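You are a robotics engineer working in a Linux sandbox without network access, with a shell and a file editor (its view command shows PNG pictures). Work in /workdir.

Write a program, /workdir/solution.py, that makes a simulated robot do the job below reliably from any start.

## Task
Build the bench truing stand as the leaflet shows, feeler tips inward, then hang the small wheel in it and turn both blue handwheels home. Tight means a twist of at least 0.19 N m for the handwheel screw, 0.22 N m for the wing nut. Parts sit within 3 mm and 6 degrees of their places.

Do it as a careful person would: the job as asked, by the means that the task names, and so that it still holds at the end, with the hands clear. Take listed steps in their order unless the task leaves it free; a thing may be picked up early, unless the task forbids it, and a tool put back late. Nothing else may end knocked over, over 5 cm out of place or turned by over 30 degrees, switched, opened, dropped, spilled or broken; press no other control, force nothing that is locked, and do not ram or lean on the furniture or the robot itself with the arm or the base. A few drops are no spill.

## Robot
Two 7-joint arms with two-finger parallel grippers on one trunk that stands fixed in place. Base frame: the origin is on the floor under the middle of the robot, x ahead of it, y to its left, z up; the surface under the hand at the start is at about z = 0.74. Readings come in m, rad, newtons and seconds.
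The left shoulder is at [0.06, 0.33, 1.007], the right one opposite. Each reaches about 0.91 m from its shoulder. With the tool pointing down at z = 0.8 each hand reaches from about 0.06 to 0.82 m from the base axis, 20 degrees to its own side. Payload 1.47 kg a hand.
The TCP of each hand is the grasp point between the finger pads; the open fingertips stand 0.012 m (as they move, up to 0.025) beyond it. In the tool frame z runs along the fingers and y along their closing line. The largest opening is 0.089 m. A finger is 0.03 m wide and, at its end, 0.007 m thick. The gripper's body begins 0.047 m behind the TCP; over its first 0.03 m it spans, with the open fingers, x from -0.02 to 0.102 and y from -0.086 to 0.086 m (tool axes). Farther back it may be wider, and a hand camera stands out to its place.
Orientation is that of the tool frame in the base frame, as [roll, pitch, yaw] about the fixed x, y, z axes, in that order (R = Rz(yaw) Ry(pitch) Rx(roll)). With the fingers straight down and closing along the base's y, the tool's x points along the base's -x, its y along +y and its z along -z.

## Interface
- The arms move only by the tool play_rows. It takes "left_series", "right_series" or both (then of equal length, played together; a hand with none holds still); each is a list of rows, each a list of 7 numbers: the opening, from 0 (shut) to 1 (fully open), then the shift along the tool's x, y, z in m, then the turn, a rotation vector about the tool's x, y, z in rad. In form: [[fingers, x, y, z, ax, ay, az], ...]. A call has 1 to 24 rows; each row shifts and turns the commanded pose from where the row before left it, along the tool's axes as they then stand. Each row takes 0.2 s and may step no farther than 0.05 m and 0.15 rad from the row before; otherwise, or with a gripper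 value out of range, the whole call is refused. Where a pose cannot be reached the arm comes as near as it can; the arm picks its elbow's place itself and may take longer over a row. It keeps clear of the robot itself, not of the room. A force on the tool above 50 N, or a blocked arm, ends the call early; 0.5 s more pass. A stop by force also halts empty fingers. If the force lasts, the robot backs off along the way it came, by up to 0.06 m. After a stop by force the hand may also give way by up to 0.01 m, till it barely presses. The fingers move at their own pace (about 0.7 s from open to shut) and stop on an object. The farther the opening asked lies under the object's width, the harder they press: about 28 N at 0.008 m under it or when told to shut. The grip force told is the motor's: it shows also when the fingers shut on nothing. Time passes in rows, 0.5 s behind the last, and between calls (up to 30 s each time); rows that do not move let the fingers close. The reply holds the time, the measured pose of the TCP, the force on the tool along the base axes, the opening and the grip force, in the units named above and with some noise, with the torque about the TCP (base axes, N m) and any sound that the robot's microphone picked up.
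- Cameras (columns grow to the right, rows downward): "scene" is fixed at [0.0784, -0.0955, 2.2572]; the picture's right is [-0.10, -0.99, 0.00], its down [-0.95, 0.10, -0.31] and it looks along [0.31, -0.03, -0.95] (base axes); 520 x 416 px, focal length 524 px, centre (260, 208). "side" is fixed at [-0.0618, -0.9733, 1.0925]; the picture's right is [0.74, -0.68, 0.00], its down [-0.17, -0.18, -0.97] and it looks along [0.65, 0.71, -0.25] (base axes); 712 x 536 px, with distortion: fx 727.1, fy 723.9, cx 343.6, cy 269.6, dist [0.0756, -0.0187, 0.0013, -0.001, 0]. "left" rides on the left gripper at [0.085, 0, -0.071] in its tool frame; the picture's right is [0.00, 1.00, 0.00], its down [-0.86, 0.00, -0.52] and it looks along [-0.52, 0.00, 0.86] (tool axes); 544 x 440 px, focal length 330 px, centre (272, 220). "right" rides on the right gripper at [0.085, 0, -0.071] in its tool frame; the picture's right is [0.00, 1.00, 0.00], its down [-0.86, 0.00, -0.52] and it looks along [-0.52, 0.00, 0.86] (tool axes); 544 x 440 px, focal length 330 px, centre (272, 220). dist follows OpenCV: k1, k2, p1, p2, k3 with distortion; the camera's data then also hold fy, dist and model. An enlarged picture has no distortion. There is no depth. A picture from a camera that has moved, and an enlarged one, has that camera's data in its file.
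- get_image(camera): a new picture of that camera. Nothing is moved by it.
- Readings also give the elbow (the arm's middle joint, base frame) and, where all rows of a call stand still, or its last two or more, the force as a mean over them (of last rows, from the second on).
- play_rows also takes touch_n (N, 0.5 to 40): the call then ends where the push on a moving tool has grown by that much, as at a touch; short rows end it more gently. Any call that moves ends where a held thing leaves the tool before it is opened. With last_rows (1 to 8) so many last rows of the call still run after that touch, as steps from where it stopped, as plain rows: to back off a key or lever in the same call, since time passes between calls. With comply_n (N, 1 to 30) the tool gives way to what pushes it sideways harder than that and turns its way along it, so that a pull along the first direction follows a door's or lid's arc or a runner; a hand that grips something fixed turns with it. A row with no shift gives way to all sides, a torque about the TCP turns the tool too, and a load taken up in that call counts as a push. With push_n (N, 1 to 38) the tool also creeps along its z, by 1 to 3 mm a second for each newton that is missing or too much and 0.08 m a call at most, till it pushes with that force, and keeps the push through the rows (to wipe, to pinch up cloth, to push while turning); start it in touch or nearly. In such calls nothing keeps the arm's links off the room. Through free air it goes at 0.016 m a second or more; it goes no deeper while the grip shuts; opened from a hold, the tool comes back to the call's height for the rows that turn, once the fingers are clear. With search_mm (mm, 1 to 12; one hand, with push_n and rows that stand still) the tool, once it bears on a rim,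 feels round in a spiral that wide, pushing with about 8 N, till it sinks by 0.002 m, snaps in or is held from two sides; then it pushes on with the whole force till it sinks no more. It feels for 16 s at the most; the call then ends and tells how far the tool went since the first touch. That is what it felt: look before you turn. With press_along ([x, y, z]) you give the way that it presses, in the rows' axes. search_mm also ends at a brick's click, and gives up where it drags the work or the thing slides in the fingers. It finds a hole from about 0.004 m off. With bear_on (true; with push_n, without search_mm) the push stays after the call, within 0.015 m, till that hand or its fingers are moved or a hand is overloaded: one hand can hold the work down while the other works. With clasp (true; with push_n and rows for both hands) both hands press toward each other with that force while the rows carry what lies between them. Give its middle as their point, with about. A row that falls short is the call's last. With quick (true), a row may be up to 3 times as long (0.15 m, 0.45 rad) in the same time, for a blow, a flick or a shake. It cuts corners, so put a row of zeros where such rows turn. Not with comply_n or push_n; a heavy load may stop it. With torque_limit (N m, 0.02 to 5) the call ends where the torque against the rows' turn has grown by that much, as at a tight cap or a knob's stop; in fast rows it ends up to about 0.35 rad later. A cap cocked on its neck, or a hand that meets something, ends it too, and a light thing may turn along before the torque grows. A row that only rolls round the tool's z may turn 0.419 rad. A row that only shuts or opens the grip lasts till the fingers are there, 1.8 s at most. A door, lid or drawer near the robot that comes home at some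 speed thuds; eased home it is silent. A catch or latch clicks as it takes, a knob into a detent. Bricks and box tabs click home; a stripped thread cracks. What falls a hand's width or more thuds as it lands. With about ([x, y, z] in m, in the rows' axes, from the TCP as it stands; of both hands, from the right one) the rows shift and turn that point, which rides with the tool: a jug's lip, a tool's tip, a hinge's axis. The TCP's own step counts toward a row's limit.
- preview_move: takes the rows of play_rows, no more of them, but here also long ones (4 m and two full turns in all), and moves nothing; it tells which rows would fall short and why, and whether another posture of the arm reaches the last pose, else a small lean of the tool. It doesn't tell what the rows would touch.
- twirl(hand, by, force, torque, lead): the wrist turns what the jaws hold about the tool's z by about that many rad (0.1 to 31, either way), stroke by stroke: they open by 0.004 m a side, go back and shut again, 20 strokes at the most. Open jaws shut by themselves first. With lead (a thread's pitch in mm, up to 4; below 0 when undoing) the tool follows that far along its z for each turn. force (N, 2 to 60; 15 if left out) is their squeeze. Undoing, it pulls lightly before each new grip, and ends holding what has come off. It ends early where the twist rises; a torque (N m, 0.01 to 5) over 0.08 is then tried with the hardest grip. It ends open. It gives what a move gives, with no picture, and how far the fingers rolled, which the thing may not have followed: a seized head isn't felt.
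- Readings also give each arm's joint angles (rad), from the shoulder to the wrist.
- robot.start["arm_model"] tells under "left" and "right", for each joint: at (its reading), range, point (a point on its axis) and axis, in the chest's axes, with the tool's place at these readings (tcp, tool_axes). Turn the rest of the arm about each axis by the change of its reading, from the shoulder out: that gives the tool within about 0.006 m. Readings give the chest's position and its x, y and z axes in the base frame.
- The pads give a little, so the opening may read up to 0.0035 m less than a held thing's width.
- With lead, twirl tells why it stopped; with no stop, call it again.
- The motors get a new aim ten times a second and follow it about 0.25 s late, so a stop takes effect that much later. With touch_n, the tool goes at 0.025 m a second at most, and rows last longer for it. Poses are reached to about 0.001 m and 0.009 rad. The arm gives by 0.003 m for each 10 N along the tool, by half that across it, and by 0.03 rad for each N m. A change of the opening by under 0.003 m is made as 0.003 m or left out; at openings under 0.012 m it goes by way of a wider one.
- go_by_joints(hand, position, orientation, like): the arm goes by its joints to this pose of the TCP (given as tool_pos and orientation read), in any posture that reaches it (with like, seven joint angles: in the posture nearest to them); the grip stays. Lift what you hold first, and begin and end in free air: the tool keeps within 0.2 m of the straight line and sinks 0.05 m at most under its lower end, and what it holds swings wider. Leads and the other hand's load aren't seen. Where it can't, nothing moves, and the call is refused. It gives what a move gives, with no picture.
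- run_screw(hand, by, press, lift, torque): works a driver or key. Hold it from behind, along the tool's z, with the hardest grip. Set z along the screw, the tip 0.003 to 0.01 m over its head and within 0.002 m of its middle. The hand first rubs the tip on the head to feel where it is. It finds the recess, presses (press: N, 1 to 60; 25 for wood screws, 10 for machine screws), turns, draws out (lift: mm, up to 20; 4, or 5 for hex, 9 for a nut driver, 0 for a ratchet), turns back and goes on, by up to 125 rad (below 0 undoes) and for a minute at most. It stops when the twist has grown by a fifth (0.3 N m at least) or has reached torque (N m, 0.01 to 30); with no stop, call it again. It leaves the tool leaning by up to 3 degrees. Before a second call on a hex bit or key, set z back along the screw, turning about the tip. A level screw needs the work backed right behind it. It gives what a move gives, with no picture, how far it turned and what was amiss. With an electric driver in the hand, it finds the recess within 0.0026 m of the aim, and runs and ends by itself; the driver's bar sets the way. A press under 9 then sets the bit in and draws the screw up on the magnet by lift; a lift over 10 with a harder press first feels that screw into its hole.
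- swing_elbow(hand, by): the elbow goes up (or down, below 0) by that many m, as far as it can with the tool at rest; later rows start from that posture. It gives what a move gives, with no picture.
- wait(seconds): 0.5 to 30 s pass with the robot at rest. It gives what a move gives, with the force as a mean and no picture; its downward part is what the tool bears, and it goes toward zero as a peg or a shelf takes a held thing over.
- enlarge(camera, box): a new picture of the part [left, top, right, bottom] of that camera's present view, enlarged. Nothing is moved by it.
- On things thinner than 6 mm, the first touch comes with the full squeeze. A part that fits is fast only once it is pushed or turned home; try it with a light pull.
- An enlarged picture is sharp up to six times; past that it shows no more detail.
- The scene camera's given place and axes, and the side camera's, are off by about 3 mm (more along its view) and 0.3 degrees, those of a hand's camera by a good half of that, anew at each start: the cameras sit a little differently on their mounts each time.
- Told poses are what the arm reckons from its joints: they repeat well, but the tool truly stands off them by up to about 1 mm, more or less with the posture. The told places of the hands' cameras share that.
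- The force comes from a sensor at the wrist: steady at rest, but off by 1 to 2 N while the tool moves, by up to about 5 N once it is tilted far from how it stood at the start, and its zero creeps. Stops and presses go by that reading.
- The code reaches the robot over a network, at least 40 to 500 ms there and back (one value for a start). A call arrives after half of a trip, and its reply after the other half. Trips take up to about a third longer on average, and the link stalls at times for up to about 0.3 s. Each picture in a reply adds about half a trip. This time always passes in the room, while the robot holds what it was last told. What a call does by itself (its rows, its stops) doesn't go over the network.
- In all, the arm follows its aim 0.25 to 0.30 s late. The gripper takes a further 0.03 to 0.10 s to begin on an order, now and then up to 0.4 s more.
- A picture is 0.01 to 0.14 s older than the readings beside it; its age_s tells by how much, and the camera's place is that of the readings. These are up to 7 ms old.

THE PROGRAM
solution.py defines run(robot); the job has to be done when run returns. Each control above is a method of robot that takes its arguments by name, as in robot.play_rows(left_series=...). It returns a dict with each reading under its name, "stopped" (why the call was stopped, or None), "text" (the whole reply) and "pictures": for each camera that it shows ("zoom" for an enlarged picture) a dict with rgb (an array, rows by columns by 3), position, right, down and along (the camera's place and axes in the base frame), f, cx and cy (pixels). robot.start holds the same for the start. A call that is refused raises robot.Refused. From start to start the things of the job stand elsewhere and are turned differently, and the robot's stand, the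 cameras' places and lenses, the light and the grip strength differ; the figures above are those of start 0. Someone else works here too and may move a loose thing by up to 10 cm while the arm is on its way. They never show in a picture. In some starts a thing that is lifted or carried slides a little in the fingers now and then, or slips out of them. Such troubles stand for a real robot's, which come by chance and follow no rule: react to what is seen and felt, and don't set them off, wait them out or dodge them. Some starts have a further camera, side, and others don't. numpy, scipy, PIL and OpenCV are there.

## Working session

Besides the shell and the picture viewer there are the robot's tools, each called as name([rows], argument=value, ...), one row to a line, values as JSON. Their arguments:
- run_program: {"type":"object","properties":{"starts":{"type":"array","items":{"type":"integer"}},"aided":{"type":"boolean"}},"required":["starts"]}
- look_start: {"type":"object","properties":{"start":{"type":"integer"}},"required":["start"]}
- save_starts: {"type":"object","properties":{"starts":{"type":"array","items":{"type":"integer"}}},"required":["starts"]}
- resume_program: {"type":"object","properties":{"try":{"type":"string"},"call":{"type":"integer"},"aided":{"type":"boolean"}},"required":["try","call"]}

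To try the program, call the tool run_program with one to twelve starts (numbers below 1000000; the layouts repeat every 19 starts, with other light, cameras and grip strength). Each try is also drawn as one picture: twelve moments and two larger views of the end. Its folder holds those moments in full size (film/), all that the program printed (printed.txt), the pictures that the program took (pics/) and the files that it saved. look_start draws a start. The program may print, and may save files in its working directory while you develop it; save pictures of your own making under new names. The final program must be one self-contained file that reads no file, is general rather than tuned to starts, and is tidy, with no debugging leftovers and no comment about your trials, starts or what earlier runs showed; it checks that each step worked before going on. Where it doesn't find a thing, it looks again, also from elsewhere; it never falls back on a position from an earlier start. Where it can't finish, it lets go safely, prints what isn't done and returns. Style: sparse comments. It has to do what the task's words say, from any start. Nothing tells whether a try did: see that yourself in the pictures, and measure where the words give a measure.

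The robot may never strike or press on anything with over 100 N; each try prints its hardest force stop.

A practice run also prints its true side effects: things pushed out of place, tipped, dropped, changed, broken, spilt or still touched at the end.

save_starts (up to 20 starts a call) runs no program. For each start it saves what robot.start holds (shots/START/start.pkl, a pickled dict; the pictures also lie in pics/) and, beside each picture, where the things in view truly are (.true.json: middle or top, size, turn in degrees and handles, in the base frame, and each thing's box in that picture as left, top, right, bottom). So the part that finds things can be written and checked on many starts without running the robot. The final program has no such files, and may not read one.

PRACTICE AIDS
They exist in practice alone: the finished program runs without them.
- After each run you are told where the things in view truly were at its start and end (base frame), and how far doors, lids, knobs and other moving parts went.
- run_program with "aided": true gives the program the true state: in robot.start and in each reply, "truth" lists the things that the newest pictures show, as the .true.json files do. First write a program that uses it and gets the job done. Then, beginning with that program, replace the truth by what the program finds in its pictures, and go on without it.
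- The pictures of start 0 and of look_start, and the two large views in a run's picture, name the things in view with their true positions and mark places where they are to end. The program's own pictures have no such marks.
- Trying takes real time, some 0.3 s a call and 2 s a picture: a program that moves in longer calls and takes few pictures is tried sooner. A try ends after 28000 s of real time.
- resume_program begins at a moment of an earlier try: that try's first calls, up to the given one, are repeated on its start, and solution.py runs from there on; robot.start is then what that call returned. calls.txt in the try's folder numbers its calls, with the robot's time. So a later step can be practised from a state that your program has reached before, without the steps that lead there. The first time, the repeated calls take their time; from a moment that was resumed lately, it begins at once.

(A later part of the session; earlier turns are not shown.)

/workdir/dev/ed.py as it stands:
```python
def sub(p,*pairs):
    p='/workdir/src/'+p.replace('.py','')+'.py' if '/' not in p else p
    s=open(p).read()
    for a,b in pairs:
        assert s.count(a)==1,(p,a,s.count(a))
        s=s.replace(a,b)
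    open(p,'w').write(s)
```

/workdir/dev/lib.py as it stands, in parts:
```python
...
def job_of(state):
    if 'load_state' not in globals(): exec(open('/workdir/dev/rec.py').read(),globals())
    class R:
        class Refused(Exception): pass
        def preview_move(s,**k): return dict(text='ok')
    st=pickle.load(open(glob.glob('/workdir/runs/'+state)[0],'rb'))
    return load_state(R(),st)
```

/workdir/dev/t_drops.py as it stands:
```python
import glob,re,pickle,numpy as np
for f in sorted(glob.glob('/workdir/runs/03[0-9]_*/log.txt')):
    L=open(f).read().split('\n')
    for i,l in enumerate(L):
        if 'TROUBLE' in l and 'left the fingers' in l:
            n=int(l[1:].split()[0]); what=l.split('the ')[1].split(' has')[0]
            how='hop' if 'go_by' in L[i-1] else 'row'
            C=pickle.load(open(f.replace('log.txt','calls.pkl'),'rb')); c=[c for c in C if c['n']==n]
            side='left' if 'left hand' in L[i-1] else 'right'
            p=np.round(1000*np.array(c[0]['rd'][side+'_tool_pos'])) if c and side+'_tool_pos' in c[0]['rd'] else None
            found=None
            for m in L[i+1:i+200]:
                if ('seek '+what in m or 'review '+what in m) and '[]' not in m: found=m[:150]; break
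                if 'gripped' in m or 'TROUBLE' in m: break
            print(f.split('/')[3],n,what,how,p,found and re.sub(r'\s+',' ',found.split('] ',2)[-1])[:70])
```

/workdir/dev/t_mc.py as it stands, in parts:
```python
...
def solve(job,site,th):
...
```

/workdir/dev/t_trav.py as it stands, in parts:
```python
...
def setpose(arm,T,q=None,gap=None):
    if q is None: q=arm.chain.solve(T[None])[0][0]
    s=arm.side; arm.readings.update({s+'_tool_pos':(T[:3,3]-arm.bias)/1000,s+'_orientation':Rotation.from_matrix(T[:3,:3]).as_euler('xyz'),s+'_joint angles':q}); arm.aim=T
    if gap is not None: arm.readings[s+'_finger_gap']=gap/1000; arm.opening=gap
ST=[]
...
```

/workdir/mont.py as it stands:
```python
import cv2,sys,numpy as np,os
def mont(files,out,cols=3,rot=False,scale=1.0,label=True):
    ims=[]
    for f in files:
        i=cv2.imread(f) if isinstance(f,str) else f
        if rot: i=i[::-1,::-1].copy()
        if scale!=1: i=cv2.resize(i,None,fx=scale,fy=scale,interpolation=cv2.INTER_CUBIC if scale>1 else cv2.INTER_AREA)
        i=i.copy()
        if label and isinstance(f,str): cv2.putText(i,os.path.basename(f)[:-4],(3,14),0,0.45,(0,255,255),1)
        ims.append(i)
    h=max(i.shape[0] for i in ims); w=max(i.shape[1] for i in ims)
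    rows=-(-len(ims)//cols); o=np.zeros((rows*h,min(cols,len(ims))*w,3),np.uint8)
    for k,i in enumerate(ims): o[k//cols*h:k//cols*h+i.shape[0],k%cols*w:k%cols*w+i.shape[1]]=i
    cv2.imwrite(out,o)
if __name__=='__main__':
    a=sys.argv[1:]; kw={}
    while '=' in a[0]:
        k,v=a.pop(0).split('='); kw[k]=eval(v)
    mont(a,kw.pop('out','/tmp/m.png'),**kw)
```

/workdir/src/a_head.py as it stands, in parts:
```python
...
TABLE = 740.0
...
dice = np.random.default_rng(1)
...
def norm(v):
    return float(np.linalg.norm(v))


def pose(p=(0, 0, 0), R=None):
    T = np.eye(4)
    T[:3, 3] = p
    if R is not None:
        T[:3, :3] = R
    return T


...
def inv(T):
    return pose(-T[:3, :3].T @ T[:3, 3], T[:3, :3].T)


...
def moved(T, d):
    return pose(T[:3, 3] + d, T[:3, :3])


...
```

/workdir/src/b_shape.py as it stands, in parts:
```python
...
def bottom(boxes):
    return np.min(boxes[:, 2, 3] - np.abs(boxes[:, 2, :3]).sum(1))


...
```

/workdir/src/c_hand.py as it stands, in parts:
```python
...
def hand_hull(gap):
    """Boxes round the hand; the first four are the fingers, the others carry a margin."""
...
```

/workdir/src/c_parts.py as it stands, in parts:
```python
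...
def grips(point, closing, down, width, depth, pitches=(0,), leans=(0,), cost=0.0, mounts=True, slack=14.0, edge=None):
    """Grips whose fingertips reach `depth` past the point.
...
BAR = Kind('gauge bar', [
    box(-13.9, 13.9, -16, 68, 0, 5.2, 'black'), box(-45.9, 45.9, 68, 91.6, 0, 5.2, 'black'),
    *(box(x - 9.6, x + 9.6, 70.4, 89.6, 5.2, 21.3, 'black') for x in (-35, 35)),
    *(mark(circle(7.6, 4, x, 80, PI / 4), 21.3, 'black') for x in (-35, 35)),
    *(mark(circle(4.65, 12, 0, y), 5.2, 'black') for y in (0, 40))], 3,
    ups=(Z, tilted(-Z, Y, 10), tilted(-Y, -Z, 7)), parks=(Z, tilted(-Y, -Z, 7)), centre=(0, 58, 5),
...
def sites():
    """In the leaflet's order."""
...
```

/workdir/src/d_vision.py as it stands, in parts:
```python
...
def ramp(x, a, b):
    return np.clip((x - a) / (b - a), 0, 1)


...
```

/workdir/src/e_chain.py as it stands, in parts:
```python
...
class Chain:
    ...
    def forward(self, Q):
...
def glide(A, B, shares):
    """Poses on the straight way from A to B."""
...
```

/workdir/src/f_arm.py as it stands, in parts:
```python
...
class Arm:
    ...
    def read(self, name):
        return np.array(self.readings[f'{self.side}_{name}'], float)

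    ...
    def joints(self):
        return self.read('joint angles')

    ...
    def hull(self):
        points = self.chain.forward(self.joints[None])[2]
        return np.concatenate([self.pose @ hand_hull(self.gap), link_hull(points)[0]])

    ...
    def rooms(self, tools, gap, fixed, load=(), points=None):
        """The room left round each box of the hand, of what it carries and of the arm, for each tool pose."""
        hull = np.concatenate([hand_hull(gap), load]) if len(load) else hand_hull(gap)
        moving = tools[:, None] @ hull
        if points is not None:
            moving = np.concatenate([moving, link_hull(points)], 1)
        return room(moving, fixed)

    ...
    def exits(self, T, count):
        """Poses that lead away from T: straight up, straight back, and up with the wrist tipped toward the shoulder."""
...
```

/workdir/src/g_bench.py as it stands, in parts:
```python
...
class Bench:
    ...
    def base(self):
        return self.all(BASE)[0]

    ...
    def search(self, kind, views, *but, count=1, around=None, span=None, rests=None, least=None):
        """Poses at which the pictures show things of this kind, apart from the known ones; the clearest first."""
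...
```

```bash
cd /workdir && cat dev/t_trav.py | head -80; cat dev/lib.py | head -70; cat src/g_bench.py
```

```text
from lib import *
exec(open('/workdir/dev/rec.py').read(),globals())
def setpose(arm,T,q=None,gap=None):
    if q is None: q=arm.chain.solve(T[None])[0][0]
    s=arm.side; arm.readings.update({s+'_tool_pos':(T[:3,3]-arm.bias)/1000,s+'_orientation':Rotation.from_matrix(T[:3,:3]).as_euler('xyz'),s+'_joint angles':q}); arm.aim=T
    if gap is not None: arm.readings[s+'_finger_gap']=gap/1000; arm.opening=gap
ST=[]
def rig(job):
    for arm in job.arms:
        def hop(T,q,arm=arm):
            Q=np.linspace(arm.joints,q,40); tools,_,pts=arm.chain.forward(Q); load=arm.grip@arm.held.kind.hull if arm.held else ()
            ST[-1]['free'].append(arm.rooms(tools,arm.gap,job.obstacles(arm),load,pts).min(1)); ST[-1]['t']+=1+1.1*np.abs(q-arm.joints).max(); ST[-1]['hops']+=1; setpose(arm,T,q)
        def travel(goal,fixed,gap=None,arm=arm,f=arm.travel):
            ST.append(dict(free=[],t=0,hops=0)); t0=time.time()
            try: f(goal,fixed,gap)
            finally: ST[-1]['cpu']=time.time()-t0
        arm.move=lambda goal,pace=30,gap=None,arm=arm:setpose(arm,goal,gap=gap); arm.hop=hop; arm.travel=travel; arm.set_gap=lambda g,arm=arm:setpose(arm,arm.aim,arm.joints,g)
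def dry(job):
    B=job.bench; out=[]; rig(job)
    def go(arm,T,gap=None,tag=''):
        try: job.go(arm,T,gap)
        except Trouble as e: out.append('FAIL(%s %s)'%(tag,e)); setpose(arm,T,gap=gap)
    for k,site in enumerate(job.sites):
        if site.done: continue
        goal=B.base.pose@site.seat; kind=site.kind; o=kind.name[:2]+':'; st=None
        if not B.loose(kind): out.append('none'); continue
        for _ in range(4):
            try: th,E,take,put,place=job.choose(site)
            except Trouble as e: o+='NOPLAN'; th=B.loose(kind)[0]; [setattr(t,'known',True) for t in B.things]; break
            arm=take.arm; g=kind.grips.index(take.grip); o+=arm.side[0].upper()+str(g); G=take.grip
            go(arm,take.hover,G.width+G.slack,'take%d'%k); setpose(arm,take.tool,gap=G.width); arm.take(th); setpose(arm,moved(take.tool,kind.lift*Z))
            if put is None: st=E[job.arms.index(arm)].stance(0,g); break
            go(arm,moved(put.tool,kind.lift*Z),None,'put%d'%k); arm.held=None; th.pose=place; setpose(arm,put.hover,gap=G.width+G.slack)
        if st:
            go(arm,moved(st.tool,(site.entry+9+22*site.axis[2])*B.base.pose[:3,:3]@site.axis),None,'hi%d'%k); go(arm,moved(st.tool,(site.entry+9)*B.base.pose[:3,:3]@site.axis),None,'mount%d'%k); arm.held=None; setpose(arm,st.hover,gap=G.width+G.slack)
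        th.seat=site.seat@(shift(0,0,-11) if kind is NUT else shift(0,0,-5) if kind is WASHER else np.eye(4)); th.pose=B.base.pose@th.seat
        if kind is SCREW:
            sp=min((Spin(a,kind,goal,B.hull(th)) for a in job.arms),key=lambda s:s.least); o+='s%.0f'%sp.least
            go(sp.arm,sp.stance().hover,68,'spin%d'%k); setpose(sp.arm,sp.stance().hover@turn(Z,dice.random()*sp.stroke))
        out.append(o)
    for arm in job.arms:
        try: job.park(arm)
        except Trouble: out.append('FAIL(park)')
    return out
def jobs(args):
    for rn in args:
        if rn.startswith('00'):
            job=job_of('028_start38/state_0_*'); job.bench.things=[Thing(KINDS[n],T) for n,T in pickle.load(open('/workdir/dev/stock/%s.pkl'%rn,'rb'))]; job.bench.find_back([view_of(s) for s in load_shots(rn)[:7]])
        elif '/' in rn: job=job_of(rn+'*')
        else:
            job=job_of(rn+'/state_0_*')
            if rn.startswith('025'): th,back=pickle.load(open('/workdir/dev/stock2/%s.pkl'%rn,'rb')); job.bench.things=[Thing(KINDS[n],T) for n,T in th]; job.bench.back=back
        yield rn,job
if __name__=='__main__':
  for rn,job in jobs(sys.argv[1:]):
    ST.clear(); out=dry(job); S=[s for s in ST if s['free']]
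    inner=[np.concatenate(s['free']) for s in S]; dips=sorted((f.min()-min(f[0],f[-1],20),f.min()) for f in inner)[:2]
    print(rn[9:],' '.join(out),'| n %d hops %d t %.0f cpu %.0f max %.1f'%(len(S),sum(s['hops'] for s in S),sum(s['t'] for s in S),sum(s['cpu'] for s in S),max(s['cpu'] for s in S)),np.array(dips).round().tolist(),flush=True)
import sys,glob,pickle,json,time
sys.path.insert(0,'/workdir'); sys.path.insert(0,'/workdir/dev')
for f in sorted(glob.glob('/workdir/src/[a-z]_*.py')): exec(compile(open(f).read(),f,'exec'))
from mont import mont
np.set_printoptions(precision=2,suppress=True,linewidth=170)
def tool_of(rd,h): return pose(1000*np.array(rd[h+'_tool_pos']),Rotation.from_euler('xyz',rd[h+'_orientation']).as_matrix())
def load_shots(run):
    run=glob.glob(f'/workdir/runs/{run}*')[0]
    S=pickle.load(open(run+'/shots.pkl','rb'))
    fs=[f for f in sorted(glob.glob(run+'/pics/*.png'),key=lambda f:int(f.split('/')[-1].split('_')[0])) if not f.split('/')[-1].startswith('000_')]
    fs=fs[len(fs)-len(S):] if len(fs)>=len(S) else fs
    for s,f in zip(S,fs): s['pic']['rgb']=cv2.imread(f)[:,:,::-1].copy(); s['file']=f
    return S
def view_of(s,mount=MOUNT,white=(1,1,1)): return View(s['pic'],s['cam'],mount,white,1000*s['rd'][s['cam']+'_finger_gap'])
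def overlay(view,items,others=(),k=1,gamma=0.8):
    im=(255*np.clip(view.image/255,0,1)**gamma).astype(np.uint8)[:,:,::-1]
    im=cv2.resize(im,None,fx=k,fy=k,interpolation=cv2.INTER_CUBIC)
    for sh,T in items:
        i,o=visible_edges(sh,T,view,[x for x in list(items)+list(others) if x[1] is not T]+view.blocks)
        for (u,v),oo in zip(view.project(apply(T,sh.points[i])),o):
            cv2.circle(im,(int((u*k-.5)*8),int((v*k-.5)*8)),7,(255,0,255) if oo else (255,255,0),-1,cv2.LINE_AA,3)
    return im

def calibrated(S,n=7):
    W={h:white_of([s['pic'] for s in S[:n] if s['cam']==h]) for h in('left','right')}
    m=adjust([],[view_of(s,MOUNT,W[s['cam']]) for s in S[:n]],dict(left=MOUNT,right=MOUNT))
    return {h:(m[h],W[h]) for h in W}
def truth_of(start):
    from show_truth import truth
    return truth(start%19)
def job_of(state):
    if 'load_state' not in globals(): exec(open('/workdir/dev/rec.py').read(),globals())
    class R:
        class Refused(Exception): pass
        def preview_move(s,**k): return dict(text='ok')
    st=pickle.load(open(glob.glob('/workdir/runs/'+state)[0],'rb'))
    return load_state(R(),st)
# ---------------------------------------------------------------- what is on the bench

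TRUNK = [block(-300, 50, -400, 400, 0, 1070), *(block(5, 115, y - 55, y + 55, 0, 1070) for y in (-330, 330))]


class Thing:
    """`seat` is its pose on the base once it is mounted, `home` where it was first seen."""

    def __init__(self, kind, T):
        self.kind, self.pose, self.home, self.seat, self.known = kind, T, T, None, True
        self.missed = []

    @property
    def middle(self):
        return apply(self.pose, self.kind.shape.middle)

    @property
    def top(self):
        plumb = apply(self.pose, self.kind.centre) + np.outer(np.arange(90, -10, -0.5), Z)
        return plumb[np.argmax(self.kind.shape.depth(apply(inv(self.pose), plumb)) < 0.3)]

    @property
    def at_home(self):
        return norm(apply(self.pose, self.kind.centre) - apply(self.home, self.kind.centre)) < 7


class Bench:
    """The things that have been seen, and how they are found in pictures."""

    def __init__(self):
        self.things, self.back, self.bumps = [], 720.0, []

    def all(self, kind):
        return [t for t in self.things if t.kind is kind]

    def loose(self, kind):
        return [t for t in self.all(kind) if t.seat is None]

    @property
    def base(self):
        return self.all(BASE)[0]

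    def move_stand(self, T):
        self.base.pose = T
        for thing in self.things:
            if thing.seat is not None:
                thing.pose = T @ thing.seat

    def shapes(self, *but):
        return [(t.kind.shape, t.pose) for t in self.things if t.known and t not in but]

    def hull(self, *but):
        """Boxes round the things, the trunk, the bench top, and whatever has not been seen."""
        unseen = [block(self.back, 1500, -1500, 1500, 0, 2500), *self.bumps]
        if self.all(BASE) and not self.all(LEAFLET):
            unseen.append(pose(self.base.middle) @ block(150, 500, -320, 320, -30, 260))
        return np.concatenate([*(t.pose @ t.kind.hull for t in self.things if t.known and t not in but), TRUNK,
                               [block(0, 1500, -1500, 1500, 0, TABLE), *unseen]])

    def ground(self, p, *but):
        """The height of the highest level face under a point."""
        boxes = self.hull(*but)
        tops = peaks(boxes)
        local = np.linalg.solve(boxes[:, :3, :3], (np.c_[np.tile(p[:2], (len(boxes), 1)), boxes[:, 2, 3]]
                                                   - boxes[:, :3, 3])[..., None])[..., 0]
        wide = np.linalg.norm(boxes[:, :2, :3], axis=1)
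        under = (np.abs(local).max(1) < 1) & (tops < p[2]) & (np.sort(wide, 1)[:, 1] > 8)
        return tops[under].max(initial=TABLE)

    def rested(self, kind, T, *but):
        """The rest that is nearest to this pose, if one is near."""
        middle, best = apply(T, kind.shape.middle), (1.0, None)
        floors = TABLE, self.ground(np.r_[middle[:2], apply(T, kind.shape.corners)[:, 2].min() + 5], *but)
        for rest, twin, floor in itertools.product(kind.rests, kind.twins, floors):
            up = (T @ twin)[:3, :3] @ rest[2, :3]
            rise = floor + apply(rest, kind.shape.middle)[2] - middle[2]
            misfit = np.hypot(angle(up, Z) / 0.2, rise / 6)
            if misfit < best[0]:
                best = misfit, moved(turned(T, unit(np.cross(up, Z)) * angle(up, Z), middle), rise * Z)
        return best[1]

    def refine(self, kind, T, views, *but, first=4.0):
        """Fits a guess to the pictures, lying flat on its support if they allow that."""
        middle, others = apply(T, kind.shape.middle), self.shapes(*but)
        views = [v for v in views if v.shows(middle, -0.6 * kind.shape.radius)]
        tilt, reaches, best = min(0.2, 4 / kind.shape.radius), np.geomspace(first, 0.7, 5), []
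        for spread in (10, 10, 0.1, 0.002, 0.002, 0.3), (10, 10, 3, tilt, tilt, 0.3), (5, 5, 0.1, 0.002, 0.002, 0.2):
            flat = spread[2] < 1
            guess = self.rested(kind, T, *but) if flat else T
            if guess is not None and (flat or kind.grips or not best):
                T, support = fit_kind(kind, [guess], views, spread, others, reaches[2 * bool(best):])
                best.append((support + 0.08 * flat, support, T))
        return max(best, key=lambda c: c[0])[1:]

    def propped(self, kind, T, views, *but):
        """Fits a guess to the pictures as a thing that leans on something."""
        shape, middle, others = kind.shape, apply(T, kind.shape.middle), self.shapes(*but)
        view, stray, tilt = max(views, key=lambda v: v.shows(middle) * v.scale(middle)), shape.radius / 15 + 3, 9 / shape.radius
        loose = pose(middle) @ scatter((stray, stray, 0), (tilt + 0.1, tilt + 0.1, 0.15)) @ pose(-middle) @ T
        loose[:, 2, 3] = apply(T, shape.corners)[:, 2].min() - (loose[:, 2, :3] @ shape.corners.T).min(1)
        guesses = shortlist([(shape, np.eye(4))], T, loose, view, others, np.clip(shape.radius / 50, 0.7, 2), 5)
        return fit_kind(kind, [T, *guesses], views, (3, 3, 0.7, 0.1, 0.1, 0.1), others, (3, 2, 1.3, 0.9, 0.7))[::-1]

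    def seeds(self, kind, views, free, height):
        """Places worth a closer search, each with the views that show most of it."""
        patches = sorted(((share, p, v) for v, view in enumerate(views)
                          for share, p in blobs(kind, view, free[v], TABLE + height)), key=lambda c: -c[0])
        groups = []
        for _, p, v in patches:
            if 180 < p[0] < 950 and all(norm(p - base.middle) < 700 for base in self.all(BASE)):
                near = [g for g in groups if norm(g[0][0] - p) < 0.7 * kind.shape.radius + 8]
                if near:
                    near[0].append((p, v))
                else:
                    groups.append([(p, v)])
        return [seed for group in groups for seed in group[:2]]

    def search(self, kind, views, *but, count=1, around=None, span=None, rests=None, least=None):
        """Poses at which the pictures show things of this kind, apart from the known ones; the clearest first."""
        rests, radius = rests or kind.rests, kind.shape.radius
        free = [open_part(view, self.shapes(*but), kind.shape.colour) for view in views]
        if around is None:
            seeds = self.seeds(kind, views, free, apply(rests[0], kind.shape.core)[2])
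        else:
            seeds = [(around, v) for v, view in enumerate(views) if view.shows(around, -0.5 * span)]
        guesses, tried, found, best = [], [], [], []
        span, known = span or 0.7 * radius + 6, [t.pose for t in self.all(kind) if t.known and t not in but]

        def floor(p):
            return self.ground(np.r_[p[:2], TABLE + 35], *but) if kind.grips else TABLE

        def contrast(T):
            return coverage(kind.shape, T, views, free) - coverage(kind.shape, T, views, free, about=True)

        for p, v in seeds:
            near = p + span * np.array(list(itertools.product(np.linspace(-1, 1, 7), np.linspace(-1, 1, 7), [0])))
            levels = {round(floor(q)) for q in near}
            for z in levels:
                swept = sweep(kind, views[v], free[v], np.r_[p[:2], z], rests, span, keep=count + 1)
                guesses += [(score, T) for score, T in swept if abs(floor(apply(T, kind.centre)) - z) < 7]
        for _, T in sorted(guesses, key=lambda c: -c[0]):
            if len(tried) < 3 + 3 * count and not any(kind.alike(T, U, 0.15 * radius + 2, 0.2) for U in tried):
                tried.append(T)
                found.append(self.refine(kind, T, views, *but, first=max(4, radius / 12)))
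        for support, T in sorted(found, key=lambda c: -c[0] - 0.5 * contrast(c[1])):
            if len(best) < count and not any(kind.alike(T, U, 0.9 * radius, 4) for U in best):
                support, T = max((support, T), self.refine(kind, T, views, *but, first=max(3, radius / 15)),
                                 key=lambda c: c[0])
                if but and kind.grips and support < kind.seen + 0.25:
                    leaning = self.propped(kind, T, views, *but)
                    support, T = leaning if leaning[0] > max(support + 0.1, kind.seen + 0.05) else (support, T)
                coloured = kind.shape.colour not in VIVID or coverage(kind.shape, T, views, free) > 0.3
                if support > (least or kind.seen) and coloured and not any(kind.alike(T, U, 0.25 * radius + 3, 4) for U in known):
                    best.append(T)
        return best

    def add(self, kind, views, **how):
        missing = KIT[kind] - len(self.all(kind))
        for T in self.search(kind, views, count=missing, **how) if missing else ():
            self.things.append(Thing(kind, T))
            self.place(self.things[-1], T)

    def place(self, thing, T):
        """Notes where a thing has been found, and so where that is which lies on it or under it."""
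        kind, before = thing.kind, thing.pose
        if kind is BASE:
            self.move_stand(T)
        if kind is TRAY:
            T = min(T @ spins(2), key=lambda U: apart(U, before)[1])
            for other in self.loose(WASHER) + self.loose(FEELER):
                if np.all(np.abs(apply(inv(before), other.home[:3, 3])[:2]) < (110, 57)):
                    if other.at_home:
                        other.pose, other.known = T @ inv(before) @ other.pose, True
                    other.home = T @ inv(before) @ other.home
        if kind in HOLDERS and abs(T[2, 2]) < 0.1 and abs(T[2, 3] - TABLE - kind.rests[0][2, 3]) < 3:
            self.things = [t for t in self.things
                           if t.kind is not HOLDERS[kind] or norm((t.pose - thing.home)[:2, 3]) > 20]
            self.things.append(Thing(HOLDERS[kind], level(*T[:2, 3], TABLE, yaw_of(T[:3, 2]))))
            thing.home = T
        thing.pose, thing.known = T, True

    def find_back(self, views):
        """The bench's back edge: the first long line across the pictures behind the farthest thing."""
        least = max([t.pose[0, 3] + (185 if t.kind is LEAFLET else 55) for t in self.things] + [720])
        xs, ys = least + np.arange(-16, 120, 2.0), np.arange(-600, 500, 5.0)
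        points, steps = np.dstack([*np.meshgrid(xs, ys), np.full((len(ys), len(xs)), TABLE)]), []
        for view in views:
            uv = view.project(points)
            shown = (view.inside(uv, 2) * sample(open_part(view, self.shapes(), 'paper'), uv) > 0.9).all(1)
            light = np.log(sample(view.image, uv)[shown].sum(2) + 20)
            steps += list(np.abs(light[:, 3:] - light[:, :-3]))
        lines = np.flatnonzero(np.median(steps, 0) > 0.08) if len(steps) > 30 else []
        self.back = max(least, xs[lines[0]]) if len(lines) else least

    def find_leaflet(self, views):
        """It leans somewhere behind the base, about square to the bench."""
        (x, y, _), old = self.base.middle, self.all(LEAFLET)
        guesses = [shift(x + u, y + v, TABLE) for u in range(110, 220, 25) for v in range(-105, 106, 35)]
        fits = [self.refine(LEAFLET, T, views, *old, first=20) for T in guesses + [t.pose for t in old]]
        support, T = self.refine(LEAFLET, max(fits, key=lambda c: c[0])[1], views, *old, first=10)
        if support > LEAFLET.seen:
            self.things = [t for t in self.things if t not in old] + [Thing(LEAFLET, T)]

    def find_large(self, views):
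        self.add(BASE, views)
        if self.all(BASE):
            self.find_leaflet(views)
        for kind in TRAY, BAR, UPRIGHT:
            self.add(kind, views, rests=kind.rests[:1])

    def look_over(self, tray, views):
        """Finds the feelers in the tray's cups and the washers on its pegs."""
        def redness(T):
            return max(share_of('red', view, apply(T, np.outer((35, 45, 55), Z))) for view in views)

        def vacant(T):
            return all(norm((t.pose - T)[:2, 3]) > 15 for t in self.all(FEELER) + self.all(WASHER))

        cups = [level(x, y, 10, PI) for x, y in CUPS]
        tray.pose = max(tray.pose @ spins(2), key=lambda T: sum(redness(T @ cup) for cup in cups))
        self.things += [Thing(FEELER, T) for T in tray.pose @ cups if redness(T) > 0.6 and vacant(T)]
        pegs = [T for T in (tray.pose @ shift(x, y, 18) for x, y in PEGS) if vacant(T)]
        fits = sorted((self.refine(WASHER, T, views) for T in pegs), key=lambda c: -c[0])
        note('pegs', np.array([c[0] for c in fits]))
        self.things += [Thing(WASHER, T) for support, T in fits[:KIT[WASHER] - len(self.all(WASHER))] if support > 0.45]

    def find_rest(self, views):
        for tray in self.all(TRAY):
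            self.look_over(tray, views)
        for kind in UPRIGHT, WHEEL, SCREW, FEELER:
            self.add(kind, views, rests=kind.rests[:1])
        self.add(NUT, views, rests=NUT.rests[:4])
```

```bash
cd /workdir && sed -i "s#runs/03\[0-9\]_#runs/03[3-9]_#; s#C=pickle.load(open(f.replace('log.txt','calls.pkl'),'rb'))#C=pickle.load(open(f.replace('log.txt','calls.pkl'),'rb')) if glob.glob(f.replace('log.txt','calls.pkl')) else []#" dev/t_drops.py && python3 dev/t_drops.py
```

```text
037_start51 224 wing nut row [ 380. -173.  790.] [(([ 383., -174., 770.]), ([ 0., -0., 1.]))]
037_start56 228 wing nut hop [430. 244. 849.] [(([391., 244., 770.]), ([0., 0., 1.]))]
037_start56 278 wing nut row [381. 236. 832.] [(([390., 262., 753.]), ([ 0.42, -0.18, 0.89]))]
037_start56 372 wing nut hop [ 326.  253. 1091.] [(([391., 242., 785.]), ([-0., -0., 1.]))]
037_start56 389 wing nut row [388. 243. 852.] [(([310., 344., 747.]), ([ 0. , 0.85, -0.53]))]
037_start56 525 wing nut row [391. 246. 871.] [(([282., 193., 770.]), ([-0., -0., 1.]))]
037_start57 774 handwheel row [ 620. -246.  916.] None
038_start60 502 wing nut row [344. -18. 821.] None
038_start61 331 wing nut hop [358. 271. 880.] [(([366., 269., 769.]), ([-0.26, 0.97, -0. ]))]
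038_start61 750 wing nut hop [330. 194. 878.] [(([358., 225., 771.]), ([-0., -0., 1.]))]
038_start68 209 wing nut row [ 375. -130.  846.] [(([ 376., -131., 770.]), ([-0., 0., 1.]))]
038_start68 471 wing nut row [375.  14. 822.] None
038_start75 377 wing nut row [ 651. -415.  808.] [(([ 654., -406., 751.]), ([-0., 0., 1.]))]
039_start80 171 washer hop [ 447.  -40. 1034.] [(([408., 5., 761.]), ([ 0., -0., 1.]))]
039_start80 490 wing nut hop [ 597. -183.  936.] [(([ 544., -202., 748.]), ([-0.26, 0.97, -0. ]))]
039_start81 499 wing nut hop [ 622. -221. 1004.] [(([ 663., -277., 750.]), ([0.04, 0.06, 1. ]))]
039_start83 401 wing nut row [ 681. -513.  816.] [(([ 672., -530., 747.]), ([-0. , 0.85, -0.53]))]
039_start83 417 wing nut hop [ 640. -270. 1019.] [(([ 640., -238., 752.]), ([-0.26, 0.97, 0. ]))]
039_start85 60 upright row [ 502. -146.  950.] [(([ 544., -136., 823.]), ([-0., -0., 1.]))]
039_start85 96 gauge bar row [ 373. -341.  814.] [(([ 388., -345., 751.]), ([0., 0., 1.]))]
039_start85 117 gauge bar hop [ 375. -340.  873.] [(([ 414., -359., 793.]), ([ 0. , -0.99, -0.12]))]
039_start85 386 wing nut hop [ 353.    4. 1106.] None
039_start89 292 wing nut row [378. 125. 789.] [(([381., 111., 770.]), ([ 0., -0., 1.]))]
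039_start89 414 wing nut hop [ 341. -150. 1121.] None
039_start91 344 wing nut row [483. -18. 847.] [(([490., 1., 767.]), ([0.26, 0.97, 0. ]))]
```

```bash
cd /workdir && cat src/e_chain.py; sed -n 1,130p src/a_head.py
```

```text
# ---------------------------------------------------------------- kinematics

class Chain:
    """One arm's kinematics, for many poses at once."""

    def __init__(self, model, chest):
        self.at, self.limits = np.array(model['at']), np.array(model['range'])
        self.axes = np.array(model['axis']) @ chest[:3, :3].T
        self.points = apply(chest, 1000 * np.array(model['point']))
        self.tool = chest @ pose(1000 * np.array(model['tcp']), np.array(model['tool_axes']).T)
        self.shoulder = self.points[1]
        self.points[6] += self.axes[6] * np.dot(self.points[5] - self.points[6], self.axes[6])
        K = np.cross(np.eye(3), self.axes[:, None])
        self.skew = K, K @ K

    def forward(self, Q):
        T, axes, points = np.tile(np.eye(4), (len(Q), 1, 1)), [], []
        R, p = T[:, :3, :3], T[:, :3, 3]
        for j, a in enumerate((Q - self.at).T[..., None, None]):
            axes.append(R @ self.axes[j])
            points.append(R @ self.points[j] + p)
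            R = R @ (np.eye(3) + np.sin(a) * self.skew[0][j] + (1 - np.cos(a)) * self.skew[1][j])
            p = points[-1] - R @ self.points[j]
        T[:, :3, :3], T[:, :3, 3] = R, p
        return T @ self.tool, np.stack(axes, 1), np.stack(points, 1)

    def solve(self, tools):
        """Joints with the elbow up, the strain of that posture (infinite out of reach), and the joints' places."""
        p, z = tools[:, :3, 3], tools[:, :3, 2]
        out = p - 247 * z - self.shoulder
        spread = np.hypot(out[:, 0], out[:, 1])
        far = np.clip(np.hypot(spread - 70, out[:, 2]), 150, 640)
        Q, todo = np.zeros((len(p), 7)), np.arange(len(p))
        Q[:, 0] = np.arctan2(out[:, 1], out[:, 0]) * self.axes[0, 2]
        Q[:, 1] = np.arctan2(spread - 70, out[:, 2]) - np.arccos((far ** 2 - 34400) / (596 * far)) - 0.18
        Q[:, 3] = 3.54 - np.arccos((212000 - far ** 2) / 209200)
        Q[:, 5] = PI - Q[:, 1] - Q[:, 3]
        stiffness = np.diag([1, 1, 8, 1, 1, 1]) * 0.002
        for _ in range(20):
            T, axes, points = self.forward(Q[todo])
            error = np.c_[(p[todo] - T[:, :3, 3]) / 300, z[todo] - T[:, :3, 2]]
            J = np.concatenate([np.cross(axes, T[:, None, :3, 3] - points) / 300,
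                                np.cross(axes, T[:, None, :3, 2])], 2)[:, :6]
            step = np.linalg.solve(J @ J.transpose(0, 2, 1) + stiffness, J @ error[..., None])[..., 0]
            Q[todo, :6] += step / np.maximum(1, np.abs(step).max(1, keepdims=True) / 0.4)
            Q[:, 3] = np.maximum(Q[:, 3], 0.5)
            todo = todo[np.abs(error).max(1) > 0.001]
            if not len(todo):
                break
        T, axes, points = self.forward(Q)
        x0, x1 = T[:, :3, 0], tools[:, :3, 0]
        Q[:, 6] = np.arctan2(np.sum(np.cross(x0, x1) * axes[:, 6], 1), np.sum(x0 * x1, 1))
        spare = np.minimum(Q - self.limits[:, 0], self.limits[:, 1] - Q)
        spare[:, 3] = np.minimum(spare[:, 3], Q[:, 3] - 0.5)
        spare = spare[:, :6].min(1)
        strain = (ramp(spare, 0.5, 0.1) + 2 * ramp(np.abs(Q[:, 0]), 1.3, 2) + 2 * ramp(np.abs(Q[:, 2]), 0.1, 0.5)
                  + 2 * ramp(np.abs(Q[:, 4]), 1.5, 2.3) + 1.5 * ramp(Q[:, 5], 0.45, 0))
        strain[spare < 0.1] = strain[todo] = np.inf
        return Q, strain, points


def glide(A, B, shares):
    """Poses on the straight way from A to B."""
    s = np.asarray(shares, float)[:, None]
    T = np.tile(np.eye(4), (len(s), 1, 1))
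    T[:, :3, :3] = Rotation.from_rotvec(s * rotvec(B[:3, :3] @ A[:3, :3].T)).as_matrix() @ A[:3, :3]
    T[:, :3, 3] = A[:3, 3] + s * (B[:3, 3] - A[:3, 3])
    return T


def cheapest_way(cost):
    """The nodes on the cheapest way from node 0 to node 1; none if there is no way."""
    before = dijkstra(np.where(np.isfinite(cost), cost, 0), indices=0, return_predecessors=True)[1]
    way = [1]
    while way[0] > 0:
        way.insert(0, before[way[0]])
    return way if way[0] == 0 else []
"""Builds the bench truing stand, hangs the wheel in it and turns the handwheels home.

Lengths are in mm and poses are 4x4 matrices in the base frame; only the robot's own calls use metres.
"""
import itertools
from collections import Counter, deque, namedtuple
from contextlib import suppress
from functools import partial

import cv2
import numpy as np
from scipy import fft
from scipy.sparse.csgraph import dijkstra
from scipy.spatial.transform import Rotation

TABLE = 740.0
X, Y, Z = np.eye(3)
PI = np.pi
rad = np.radians
dice = np.random.default_rng(1)


class Trouble(Exception):
    """A step did not work."""


class Refusal(Trouble):
    """The robot will not make a move."""


class Slipped(Trouble):
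    """A held thing has left the fingers."""


class Bumped(Trouble):
    """The arm has met something that was not known to be there."""

    def __init__(self, side, boxes):
        super().__init__(f'the {side} arm has met something on its way')
        self.boxes = list(boxes)


class Stuck(Trouble):
    """A held thing does not come off the stand again."""


# ---------------------------------------------------------------- poses

def unit(v):
    v = np.asarray(v, float)
    return v / max(np.linalg.norm(v), 1e-9)


def norm(v):
    return float(np.linalg.norm(v))


def pose(p=(0, 0, 0), R=None):
    T = np.eye(4)
    T[:3, 3] = p
    if R is not None:
        T[:3, :3] = R
    return T


def shift(x=0.0, y=0.0, z=0.0):
    return pose((x, y, z))


def turn(axis, angle=1.0):
    return pose(R=Rotation.from_rotvec(np.asarray(axis, float) * angle).as_matrix())


def level(x, y, z, yaw):
    return shift(x, y, z) @ turn(Z, yaw)


def frame(p, z, x):
    z = unit(z)
    x = unit(np.asarray(x) - z * np.dot(x, z))
    return pose(p, np.column_stack([x, np.cross(z, x), z]))


def inv(T):
    return pose(-T[:3, :3].T @ T[:3, 3], T[:3, :3].T)


def apply(T, P):
    return np.asarray(P, float) @ T[:3, :3].T + T[:3, 3]


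def rotvec(R):
    return Rotation.from_matrix(R[:3, :3]).as_rotvec()


def yaw_of(v):
    return float(np.arctan2(v[1], v[0]))


def heading(yaw):
    return np.array([np.cos(yaw), np.sin(yaw), 0.0])


def wrap(a, period=2 * PI):
    return (a + period / 2) % period - period / 2


def angle(a, b):
    return float(np.arccos(np.clip(np.dot(unit(a), unit(b)), -1, 1)))


def moved(T, d):
    return pose(T[:3, 3] + d, T[:3, :3])


def turned(T, rv, point):
    return pose(point) @ turn(rv) @ pose(-np.asarray(point)) @ T


def scatter(shifts, turns, count=4000):
    """Random motions, small and large, with at most these spreads along and about the axes."""
    T, size = np.tile(np.eye(4), (count, 1, 1)), dice.uniform(0, 1, (2, count, 1))
    T[:, :3, :3] = Rotation.from_rotvec(size[0] * dice.normal(0, turns, (count, 3))).as_matrix()
    T[:, :3, 3] = size[1] * dice.normal(0, shifts, (count, 3))
    return T


def apart(A, B):
    return norm(A[:3, 3] - B[:3, 3]), norm(rotvec(A[:3, :3].T @ B[:3, :3]))
```

```bash
cd /workdir/dev && cp -r ../src src_bak_039 && cat ed.py && cat par.sh && sed -n 1,151p ../src/b_shape.py | grep -n "def \|^[A-Z]" && ls ../runs | tail -40 | tr '\n' ' '; nproc
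```

```text
def sub(p,*pairs):
    p='/workdir/src/'+p.replace('.py','')+'.py' if '/' not in p else p
    s=open(p).read()
    for a,b in pairs:
        assert s.count(a)==1,(p,a,s.count(a))
        s=s.replace(a,b)
    open(p,'w').write(s)
S=$1; shift; A=$(echo $@ | tr ' ' '\n' | awk 'NR%2'); B=$(echo $@ | tr ' ' '\n' | awk 'NR%2==0'); export OMP_NUM_THREADS=1 OPENBLAS_NUM_THREADS=1
python3 /workdir/dev/$S $A > /tmp/o1 2>&1 & python3 /workdir/dev/$S $B > /tmp/o2 2>&1; wait; cat /tmp/o1 /tmp/o2
4:ALONG_X = frame((0, 0, 0), X, Y)
5:ALONG_Y = frame((0, 0, 0), -Y, X)
11:    def __init__(self, corners, planes, edges, colour, hull=None):
15:def block(x0, x1, y0, y1, z0, z1):
20:def bottom(boxes):
24:def peaks(boxes):
28:def room(moving, fixed, cap=40.0):
47:def prism(outline, z0, z1, colour, T=None, taper=1.0, upper=None, smooth=False, drawn=True):
67:def oblong(x0, x1, y0, y1):
71:def box(x0, x1, y0, y1, z0, z1, colour, **more):
75:def circle(r, n, x=0.0, y=0.0, phase=0.0):
80:def rod(r, z0, z1, colour, x=0.0, y=0.0, n=20, **more):
84:def mark(outline, z, colour, T=None, facing=1):
92:def hoop(r0, r1, half, colour, n=36):
106:    def __init__(self, pieces, step=4.0):
134:    def depth(self, P):
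139:    def hides(self, eye, P):
033_start43 034_start43 035_start39 036_start39 037_start46 037_start47 037_start48 037_start49 037_start50 037_start51 037_start52 037_start53 037_start54 037_start55 037_start56 037_start57 038_start58 038_start59 038_start60 038_start61 038_start62 038_start63 038_start65 038_start68 038_start69 038_start73 038_start75 038_start76 039_start77 039_start79 039_start80 039_start81 039_start82 039_start83 039_start85 039_start86 039_start89 039_start90 039_start91 039_start93 2
```

```bash
cd /workdir/dev && python3 - <<'E'
from ed import sub
sub('/workdir/dev/t_trav.py',
("ST[-1]['hops']+=1; setpose(arm,T,q)","ST[-1]['hops']+=1; setpose(arm,T,q)\n            if arm.held: ST[-1].setdefault('h',[]).append((tools@arm.grip)[:,2,3]-TABLE); ST[-1]['kind']=arm.held.kind.name"),
("np.array(dips).round().tolist(),flush=True)","np.array(dips).round().tolist(),flush=True)\n    H={}\n    for s in S:\n        if 'h' in s and s['t']>2.2: H.setdefault(s['kind'][:3],[]).append(int(np.max(s['h'])))\n    print('    ',H,flush=True)"))
E
time bash par.sh t_trav.py 039_start85 039_start89 039_start83 039_start81 039_start80 039_start77
```

```text
85 up:L3 up:R4 ga:R0 wa:L6 wa:R2 wa:R0 wi:R3L0 wi:R30L3L0 wi:R29L0 fe:L5 fe:R4 wh:L3 ha:L8s1 ha:L10s2 | n 63 hops 134 t 233 cpu 17 max 0.8 [[0.0, 3.0], [0.0, 3.0]]
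     {'upr': [257, 111], 'gau': [197], 'was': [247, 358], 'win': [165, 342, 361, 363, 178, 351], 'fee': [241, 316], 'whe': [345]}
83 up:L3 up:R4 ga:R0 wa:R1 wa:R0 wa:R0 wi:R2R3R0 wi:R3L0 wi:R29L0 fe:R4 fe:R4 wh:L3 ha:R10s2 ha:R8s1 | n 61 hops 136 t 244 cpu 15 max 0.6 [[-3.0, 8.0], [-1.0, 7.0]]
     {'upr': [133, 174], 'gau': [246], 'was': [425, 136, 283], 'win': [253, 151, 138, 363, 342, 353, 137], 'fee': [296, 306], 'whe': [338]}
80 up:L3 up:R4 ga:R1 wa:L6 wa:L4 wa:R1 wi:L41L3L0 wi:R2L3L0 wi:R3L0 fe:L5 fe:R4 wh:L3 ha:L8s1 ha:L10s3 | n 65 hops 146 t 264 cpu 16 max 0.6 [[-1.0, 10.0], [-0.0, 12.0]]
     {'upr': [138, 123], 'gau': [199], 'was': [414, 77, 358], 'win': [86, 153, 342, 371, 363, 102, 363, 135], 'fee': [316, 316], 'whe': [409]}
[0 0s] back off 40 [ 0. -0.  1.] 3.87
89 up:L3 up:R4 ga:R0 wa:R2 wa:R2 wa:R1 wi:R53L29R0 wi:R29L0 wi:R29L0 fe:R4 fe:R4 wh:L3 ha:R10s4 ha:L10s1 | n 63 hops 154 t 272 cpu 17 max 0.5 [[-0.0, 14.0], [-0.0, 14.0]]
     {'upr': [106, 113], 'gau': [213], 'was': [415, 183, 225], 'win': [310, 223, 342, 305, 342, 241, 142], 'fee': [245, 294], 'whe': [342]}
81 up:L3 up:R4 ga:R1 wa:R0 wa:R1 wa:R1 wi:R29R0 wi:R29L0 none fe:R4 fe:R4 wh:L3 ha:R10s2 ha:L10s1 | n 51 hops 121 t 209 cpu 14 max 0.7 [[-1.0, 17.0], [-0.0, 18.0]]
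     {'upr': [124, 114], 'gau': [135], 'was': [247, 134, 267], 'win': [321, 248, 321, 342], 'fee': [222, 247], 'whe': [416]}
77 up:L1 up:R4 ga:R9 wa:R3 wa:R0 wa:R0 wi:R19L0 wi:R3L0 wi:R3L0 fe:L5 fe:R4 wh:L3 ha:L6s1 ha:L10s3 | n 59 hops 137 t 247 cpu 16 max 0.6 [[-2.0, 6.0], [-2.0, 18.0]]
     {'upr': [290, 125], 'gau': [153], 'was': [358, 136, 358], 'win': [207, 237, 363, 351, 249, 276], 'fee': [188, 164], 'whe': [498]}
real	1m37.156s
user	2m32.164s
sys	0m3.840s
```

```bash
cd /workdir/dev && python3 - <<'E'
from ed import sub
sub('f_arm',
('''        """Postures that lead to the goal by free, straight moves of the joints; none if it finds no way."""
''','''        """Postures that lead to the goal by free, straight moves of the joints; none if it finds no way.

        A held thing is carried low, so that it would not fall far.
        """
'''),
('''        lane = [pose((340, y, 1120), self.berth[:3, :3]) for y in range(-450, 451, 150)]
        Q, strain, _ = self.chain.solve(np.array([goal, *self.exits(self.aim, count), *self.exits(goal, count), *lane]))
''','''        shares = dice.uniform(0.1, 0.9, 2 * count if self.held else 0)
        between = [moved(T, dice.normal((-20, 0, 70), (70, 50, 50))) for T in glide(self.aim, goal, shares)]
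        between += [pose((340, y, 1120), self.berth[:3, :3]) for y in range(-450, 451, 150)]
        Q, strain, _ = self.chain.solve(np.array([goal, *self.exits(self.aim, count), *self.exits(goal, count), *between]))
'''),
('''        Q[-len(lane):, 6] = (self.joints[6] + Q[0, 6]) / 2
''','''        Q[-len(between):, 6] = self.joints[6] + np.r_[shares, [0.5] * 7] * (Q[0, 6] - self.joints[6])
'''),
('''        bound = cost + risks
''','''        if self.held:
            fall = ramp((self.chain.forward(Q)[0] @ self.grip)[:, 2, 3], TABLE + 60, TABLE + 400) ** 2
            cost *= 1 + 5 * (fall[:, None] + fall)
        bound = cost + risks
'''))
E
grep -n "def ramp" -A3 ../src/*.py; time bash par.sh t_trav.py 039_start85 039_start89 039_start83 039_start81 039_start80 039_start77
```

```text
../src/d_vision.py:60:def ramp(x, a, b):
../src/d_vision.py-61-    return np.clip((x - a) / (b - a), 0, 1)
../src/d_vision.py-62-
../src/d_vision.py-63-
85 up:L3 up:R4 ga:R0 wa:L6 wa:R2 wa:R0 wi:R3L0 wi:R30L3L0 wi:R29L0 fe:L5 fe:R4 wh:L3 ha:L8s1 ha:L10s2 | n 63 hops 131 t 229 cpu 31 max 1.4 [[0.0, 3.0], [0.0, 3.0]]
     {'upr': [118, 96], 'gau': [161], 'was': [178, 118], 'win': [104, 139, 154, 105, 75, 140], 'fee': [138, 114], 'whe': [283]}
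83 up:L3 up:R4 ga:R0 wa:R1 wa:R0 wa:R0 wi:R2R3R0 wi:R3L0 wi:R29L0 fe:R4 fe:R4 wh:L3 ha:R10s2 ha:R8s1 | n 61 hops 133 t 237 cpu 30 max 1.5 [[-3.0, 9.0], [-1.0, 7.0]]
     {'upr': [98, 97], 'gau': [123], 'was': [134, 93, 105], 'win': [101, 86, 151, 241, 152, 202, 111], 'fee': [119, 124], 'whe': [372]}
80 up:L3 up:R4 ga:R1 wa:L6 wa:L4 wa:R1 wi:L41L3L0 wi:R2L3L0 wi:R3L0 fe:L5 fe:R4 wh:L3 ha:L8s1 ha:L10s3 | n 65 hops 145 t 261 cpu 30 max 1.3 [[-2.0, 9.0], [-2.0, 10.0]]
     {'upr': [96, 96], 'gau': [126], 'was': [192, 77, 167], 'win': [86, 79, 158, 277, 172, 90, 110, 117], 'fee': [113, 102], 'whe': [283]}
[0 0s] back off 40 [ 0. -0.  1.] 3.87
89 up:L3 up:R4 ga:R0 wa:R2 wa:R2 wa:R1 wi:R53L29R0 wi:R29L0 wi:R29L0 fe:R4 fe:R4 wh:L3 ha:R10s4 ha:L10s1 | n 63 hops 151 t 263 cpu 31 max 1.7 [[-3.0, 8.0], [-0.0, 4.0]]
     {'upr': [87, 102], 'gau': [117], 'was': [152, 92, 106], 'win': [197, 109, 139, 153, 125, 150, 79], 'fee': [103, 109], 'whe': [287]}
81 up:L3 up:R4 ga:R1 wa:R0 wa:R1 wa:R1 wi:R29R0 wi:R29L0 none fe:R4 fe:R4 wh:L3 ha:R10s2 ha:L10s1 | n 51 hops 118 t 204 cpu 26 max 1.7 [[-1.0, 4.0], [-0.0, 4.0]]
     {'upr': [106, 107], 'gau': [108], 'was': [247, 83, 96], 'win': [93, 87, 140, 145], 'fee': [125, 107], 'whe': [287]}
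77 up:L1 up:R4 ga:R9 wa:R3 wa:R0 wa:R0 wi:R19L0 wi:R3L0 wi:R3L0 fe:L5 fe:R4 wh:L3 ha:L6s1 ha:L10s3 | n 59 hops 129 t 237 cpu 31 max 1.6 [[-2.0, 6.0], [-2.0, 18.0]]
     {'upr': [147, 106], 'gau': [133], 'was': [238, 108, 127], 'win': [101, 164, 148, 111, 118, 95], 'fee': [132, 101], 'whe': [335]}
real	2m29.982s
user	3m29.092s
sys	0m4.195s
```

```bash
cd /workdir && cat > dev/t_moved.py <<'E'
import glob,re,numpy as np
for f in sorted(glob.glob('/workdir/runs/03[7-9]_*/log.txt')):
    L=open(f).read().split('\n'); out=[]; last=None; prev=''
    for i,l in enumerate(L):
        if '] relocate' in l:
            kind=re.search(r'relocate ([a-z ]+) \d',l)[1]
            m=L[i+1] if 'searched' in L[i+1] else l
            v=np.array(re.search(r'\[([-\d. e]+)\]',m.split('s]',1)[1])[1].split(),float); s=float(re.search(r' (\d\.\d\d) ',m)[1])
            if (np.linalg.norm(v[:2])>14 or s<0.3) and 'set down' not in prev and 'drag' not in prev: out.append('%s@%s %d(%.2f)'%(kind[:3],l[1:].split()[0],np.linalg.norm(v[:2]),s))
        if any(k in l for k in('set down','] drag','] plan')): prev=l
    print(f.split('/')[3][9:],' '.join(out))
E
python3 dev/t_moved.py
```

```text
46 
47 
48 
49 
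50 win@310 1(0.00) win@441 1(0.00)
51 win@407 5(0.02)
52 
53 
54 
55 
56 win@235 12(0.22) win@268 22(0.41)
57 han@800 35(0.26) han@813 57(0.36) han@817 76(0.27)
58 
59 
60 han@615 17(0.39) han@623 18(0.73)
61 win@360 1(0.01) win@456 18(0.51) win@633 0(0.01)
62 fee@662 0(0.29)
63 
65 win@303 1(0.01)
68 
69 
73 fee@500 6(0.20)
75 
76 
77 
79 
80 
81 
82 
83 
85 gau@127 82(0.78)
86 win@538 1(0.00)
89 
90 
91 
93 win@191 0(0.00)
```

```bash
cd /workdir && ./lg 039:90 66 100 200 | cut -c1-330; ls runs/039_start90/ | grep -v "^ov_00[0-6]" | head -30
```

```text
69 relocate gauge bar 0.76 (0.5 -0.8 0.1) 0.33; 
78 gripped gauge bar 28.00 (-0.6 0.5 -0.6) (0.8 0 0.6); 
84 held 0.76 0.76 (-0.1 -0.2 -2.1) (0.3 -1.4 -0); stand 0.58 (-0.3 -0.1 -0.1) 0.17; aim (-0.7 -0.2 -2.9); TROUBLE the gauge bar cannot be lined up with its place; === site trouble; TROUBLE there is no place to set the gauge bar down; 
calls.pkl
calls.txt
film
film.png
log.txt
ov_0084_aim.png
pics
printed.txt
shots.pkl
solution.py
state_0_15.pkl
state_1_37.pkl
state_2_64.pkl
state_trouble_84.pkl
```

```bash
cd /workdir && ./mm 1 1 039_start90/ov_0084* && cd dev && cat > t_tmp.py <<'E'
from lib import *
job=job_of('039_start90/state_trouble_84*'); b=job.bench
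arm=[a for a in job.arms if a.held][0]; site=job.sites[2]
print(arm.grip.round(2), inv(arm.grip).round(2), arm.gap)
tool=b.base.pose@site.seat@inv(arm.grip)
print(arm.rooms(tool[None],arm.gap+4,b.hull(arm.held)).round(1))
print(bottom(tool@hand_hull(arm.gap))-TABLE)
for g in BAR.grips[:3]: print(g.pose[:3,3], bottom(b.base.pose@site.seat@g.pose@hand_hull(arm.gap))-TABLE)
E
python3 t_tmp.py
```

```text
['ov_0084_aim.png']
[[ -0.     1.     0.02 -22.71]
 [  1.     0.     0.01  -0.19]
 [  0.01   0.02  -1.    22.33]
 [  0.     0.     0.     1.  ]] [[-0.    1.    0.01 -0.07]
 [ 1.    0.    0.02 22.16]
 [ 0.02  0.01 -1.   22.87]
 [ 0.    0.    0.    1.  ]] 28.0
[[-1.1 10.1 -1.5  9.6 24.9 33.  40.  40.  40.  40.  30.8 37.5]]
23.48070191798024
[ 0.   22.   25.53] 26.71617010516991
[ 0.   22.   25.53] 26.71617010516991
[ 0.   50.   25.53] 26.716201747612672
```

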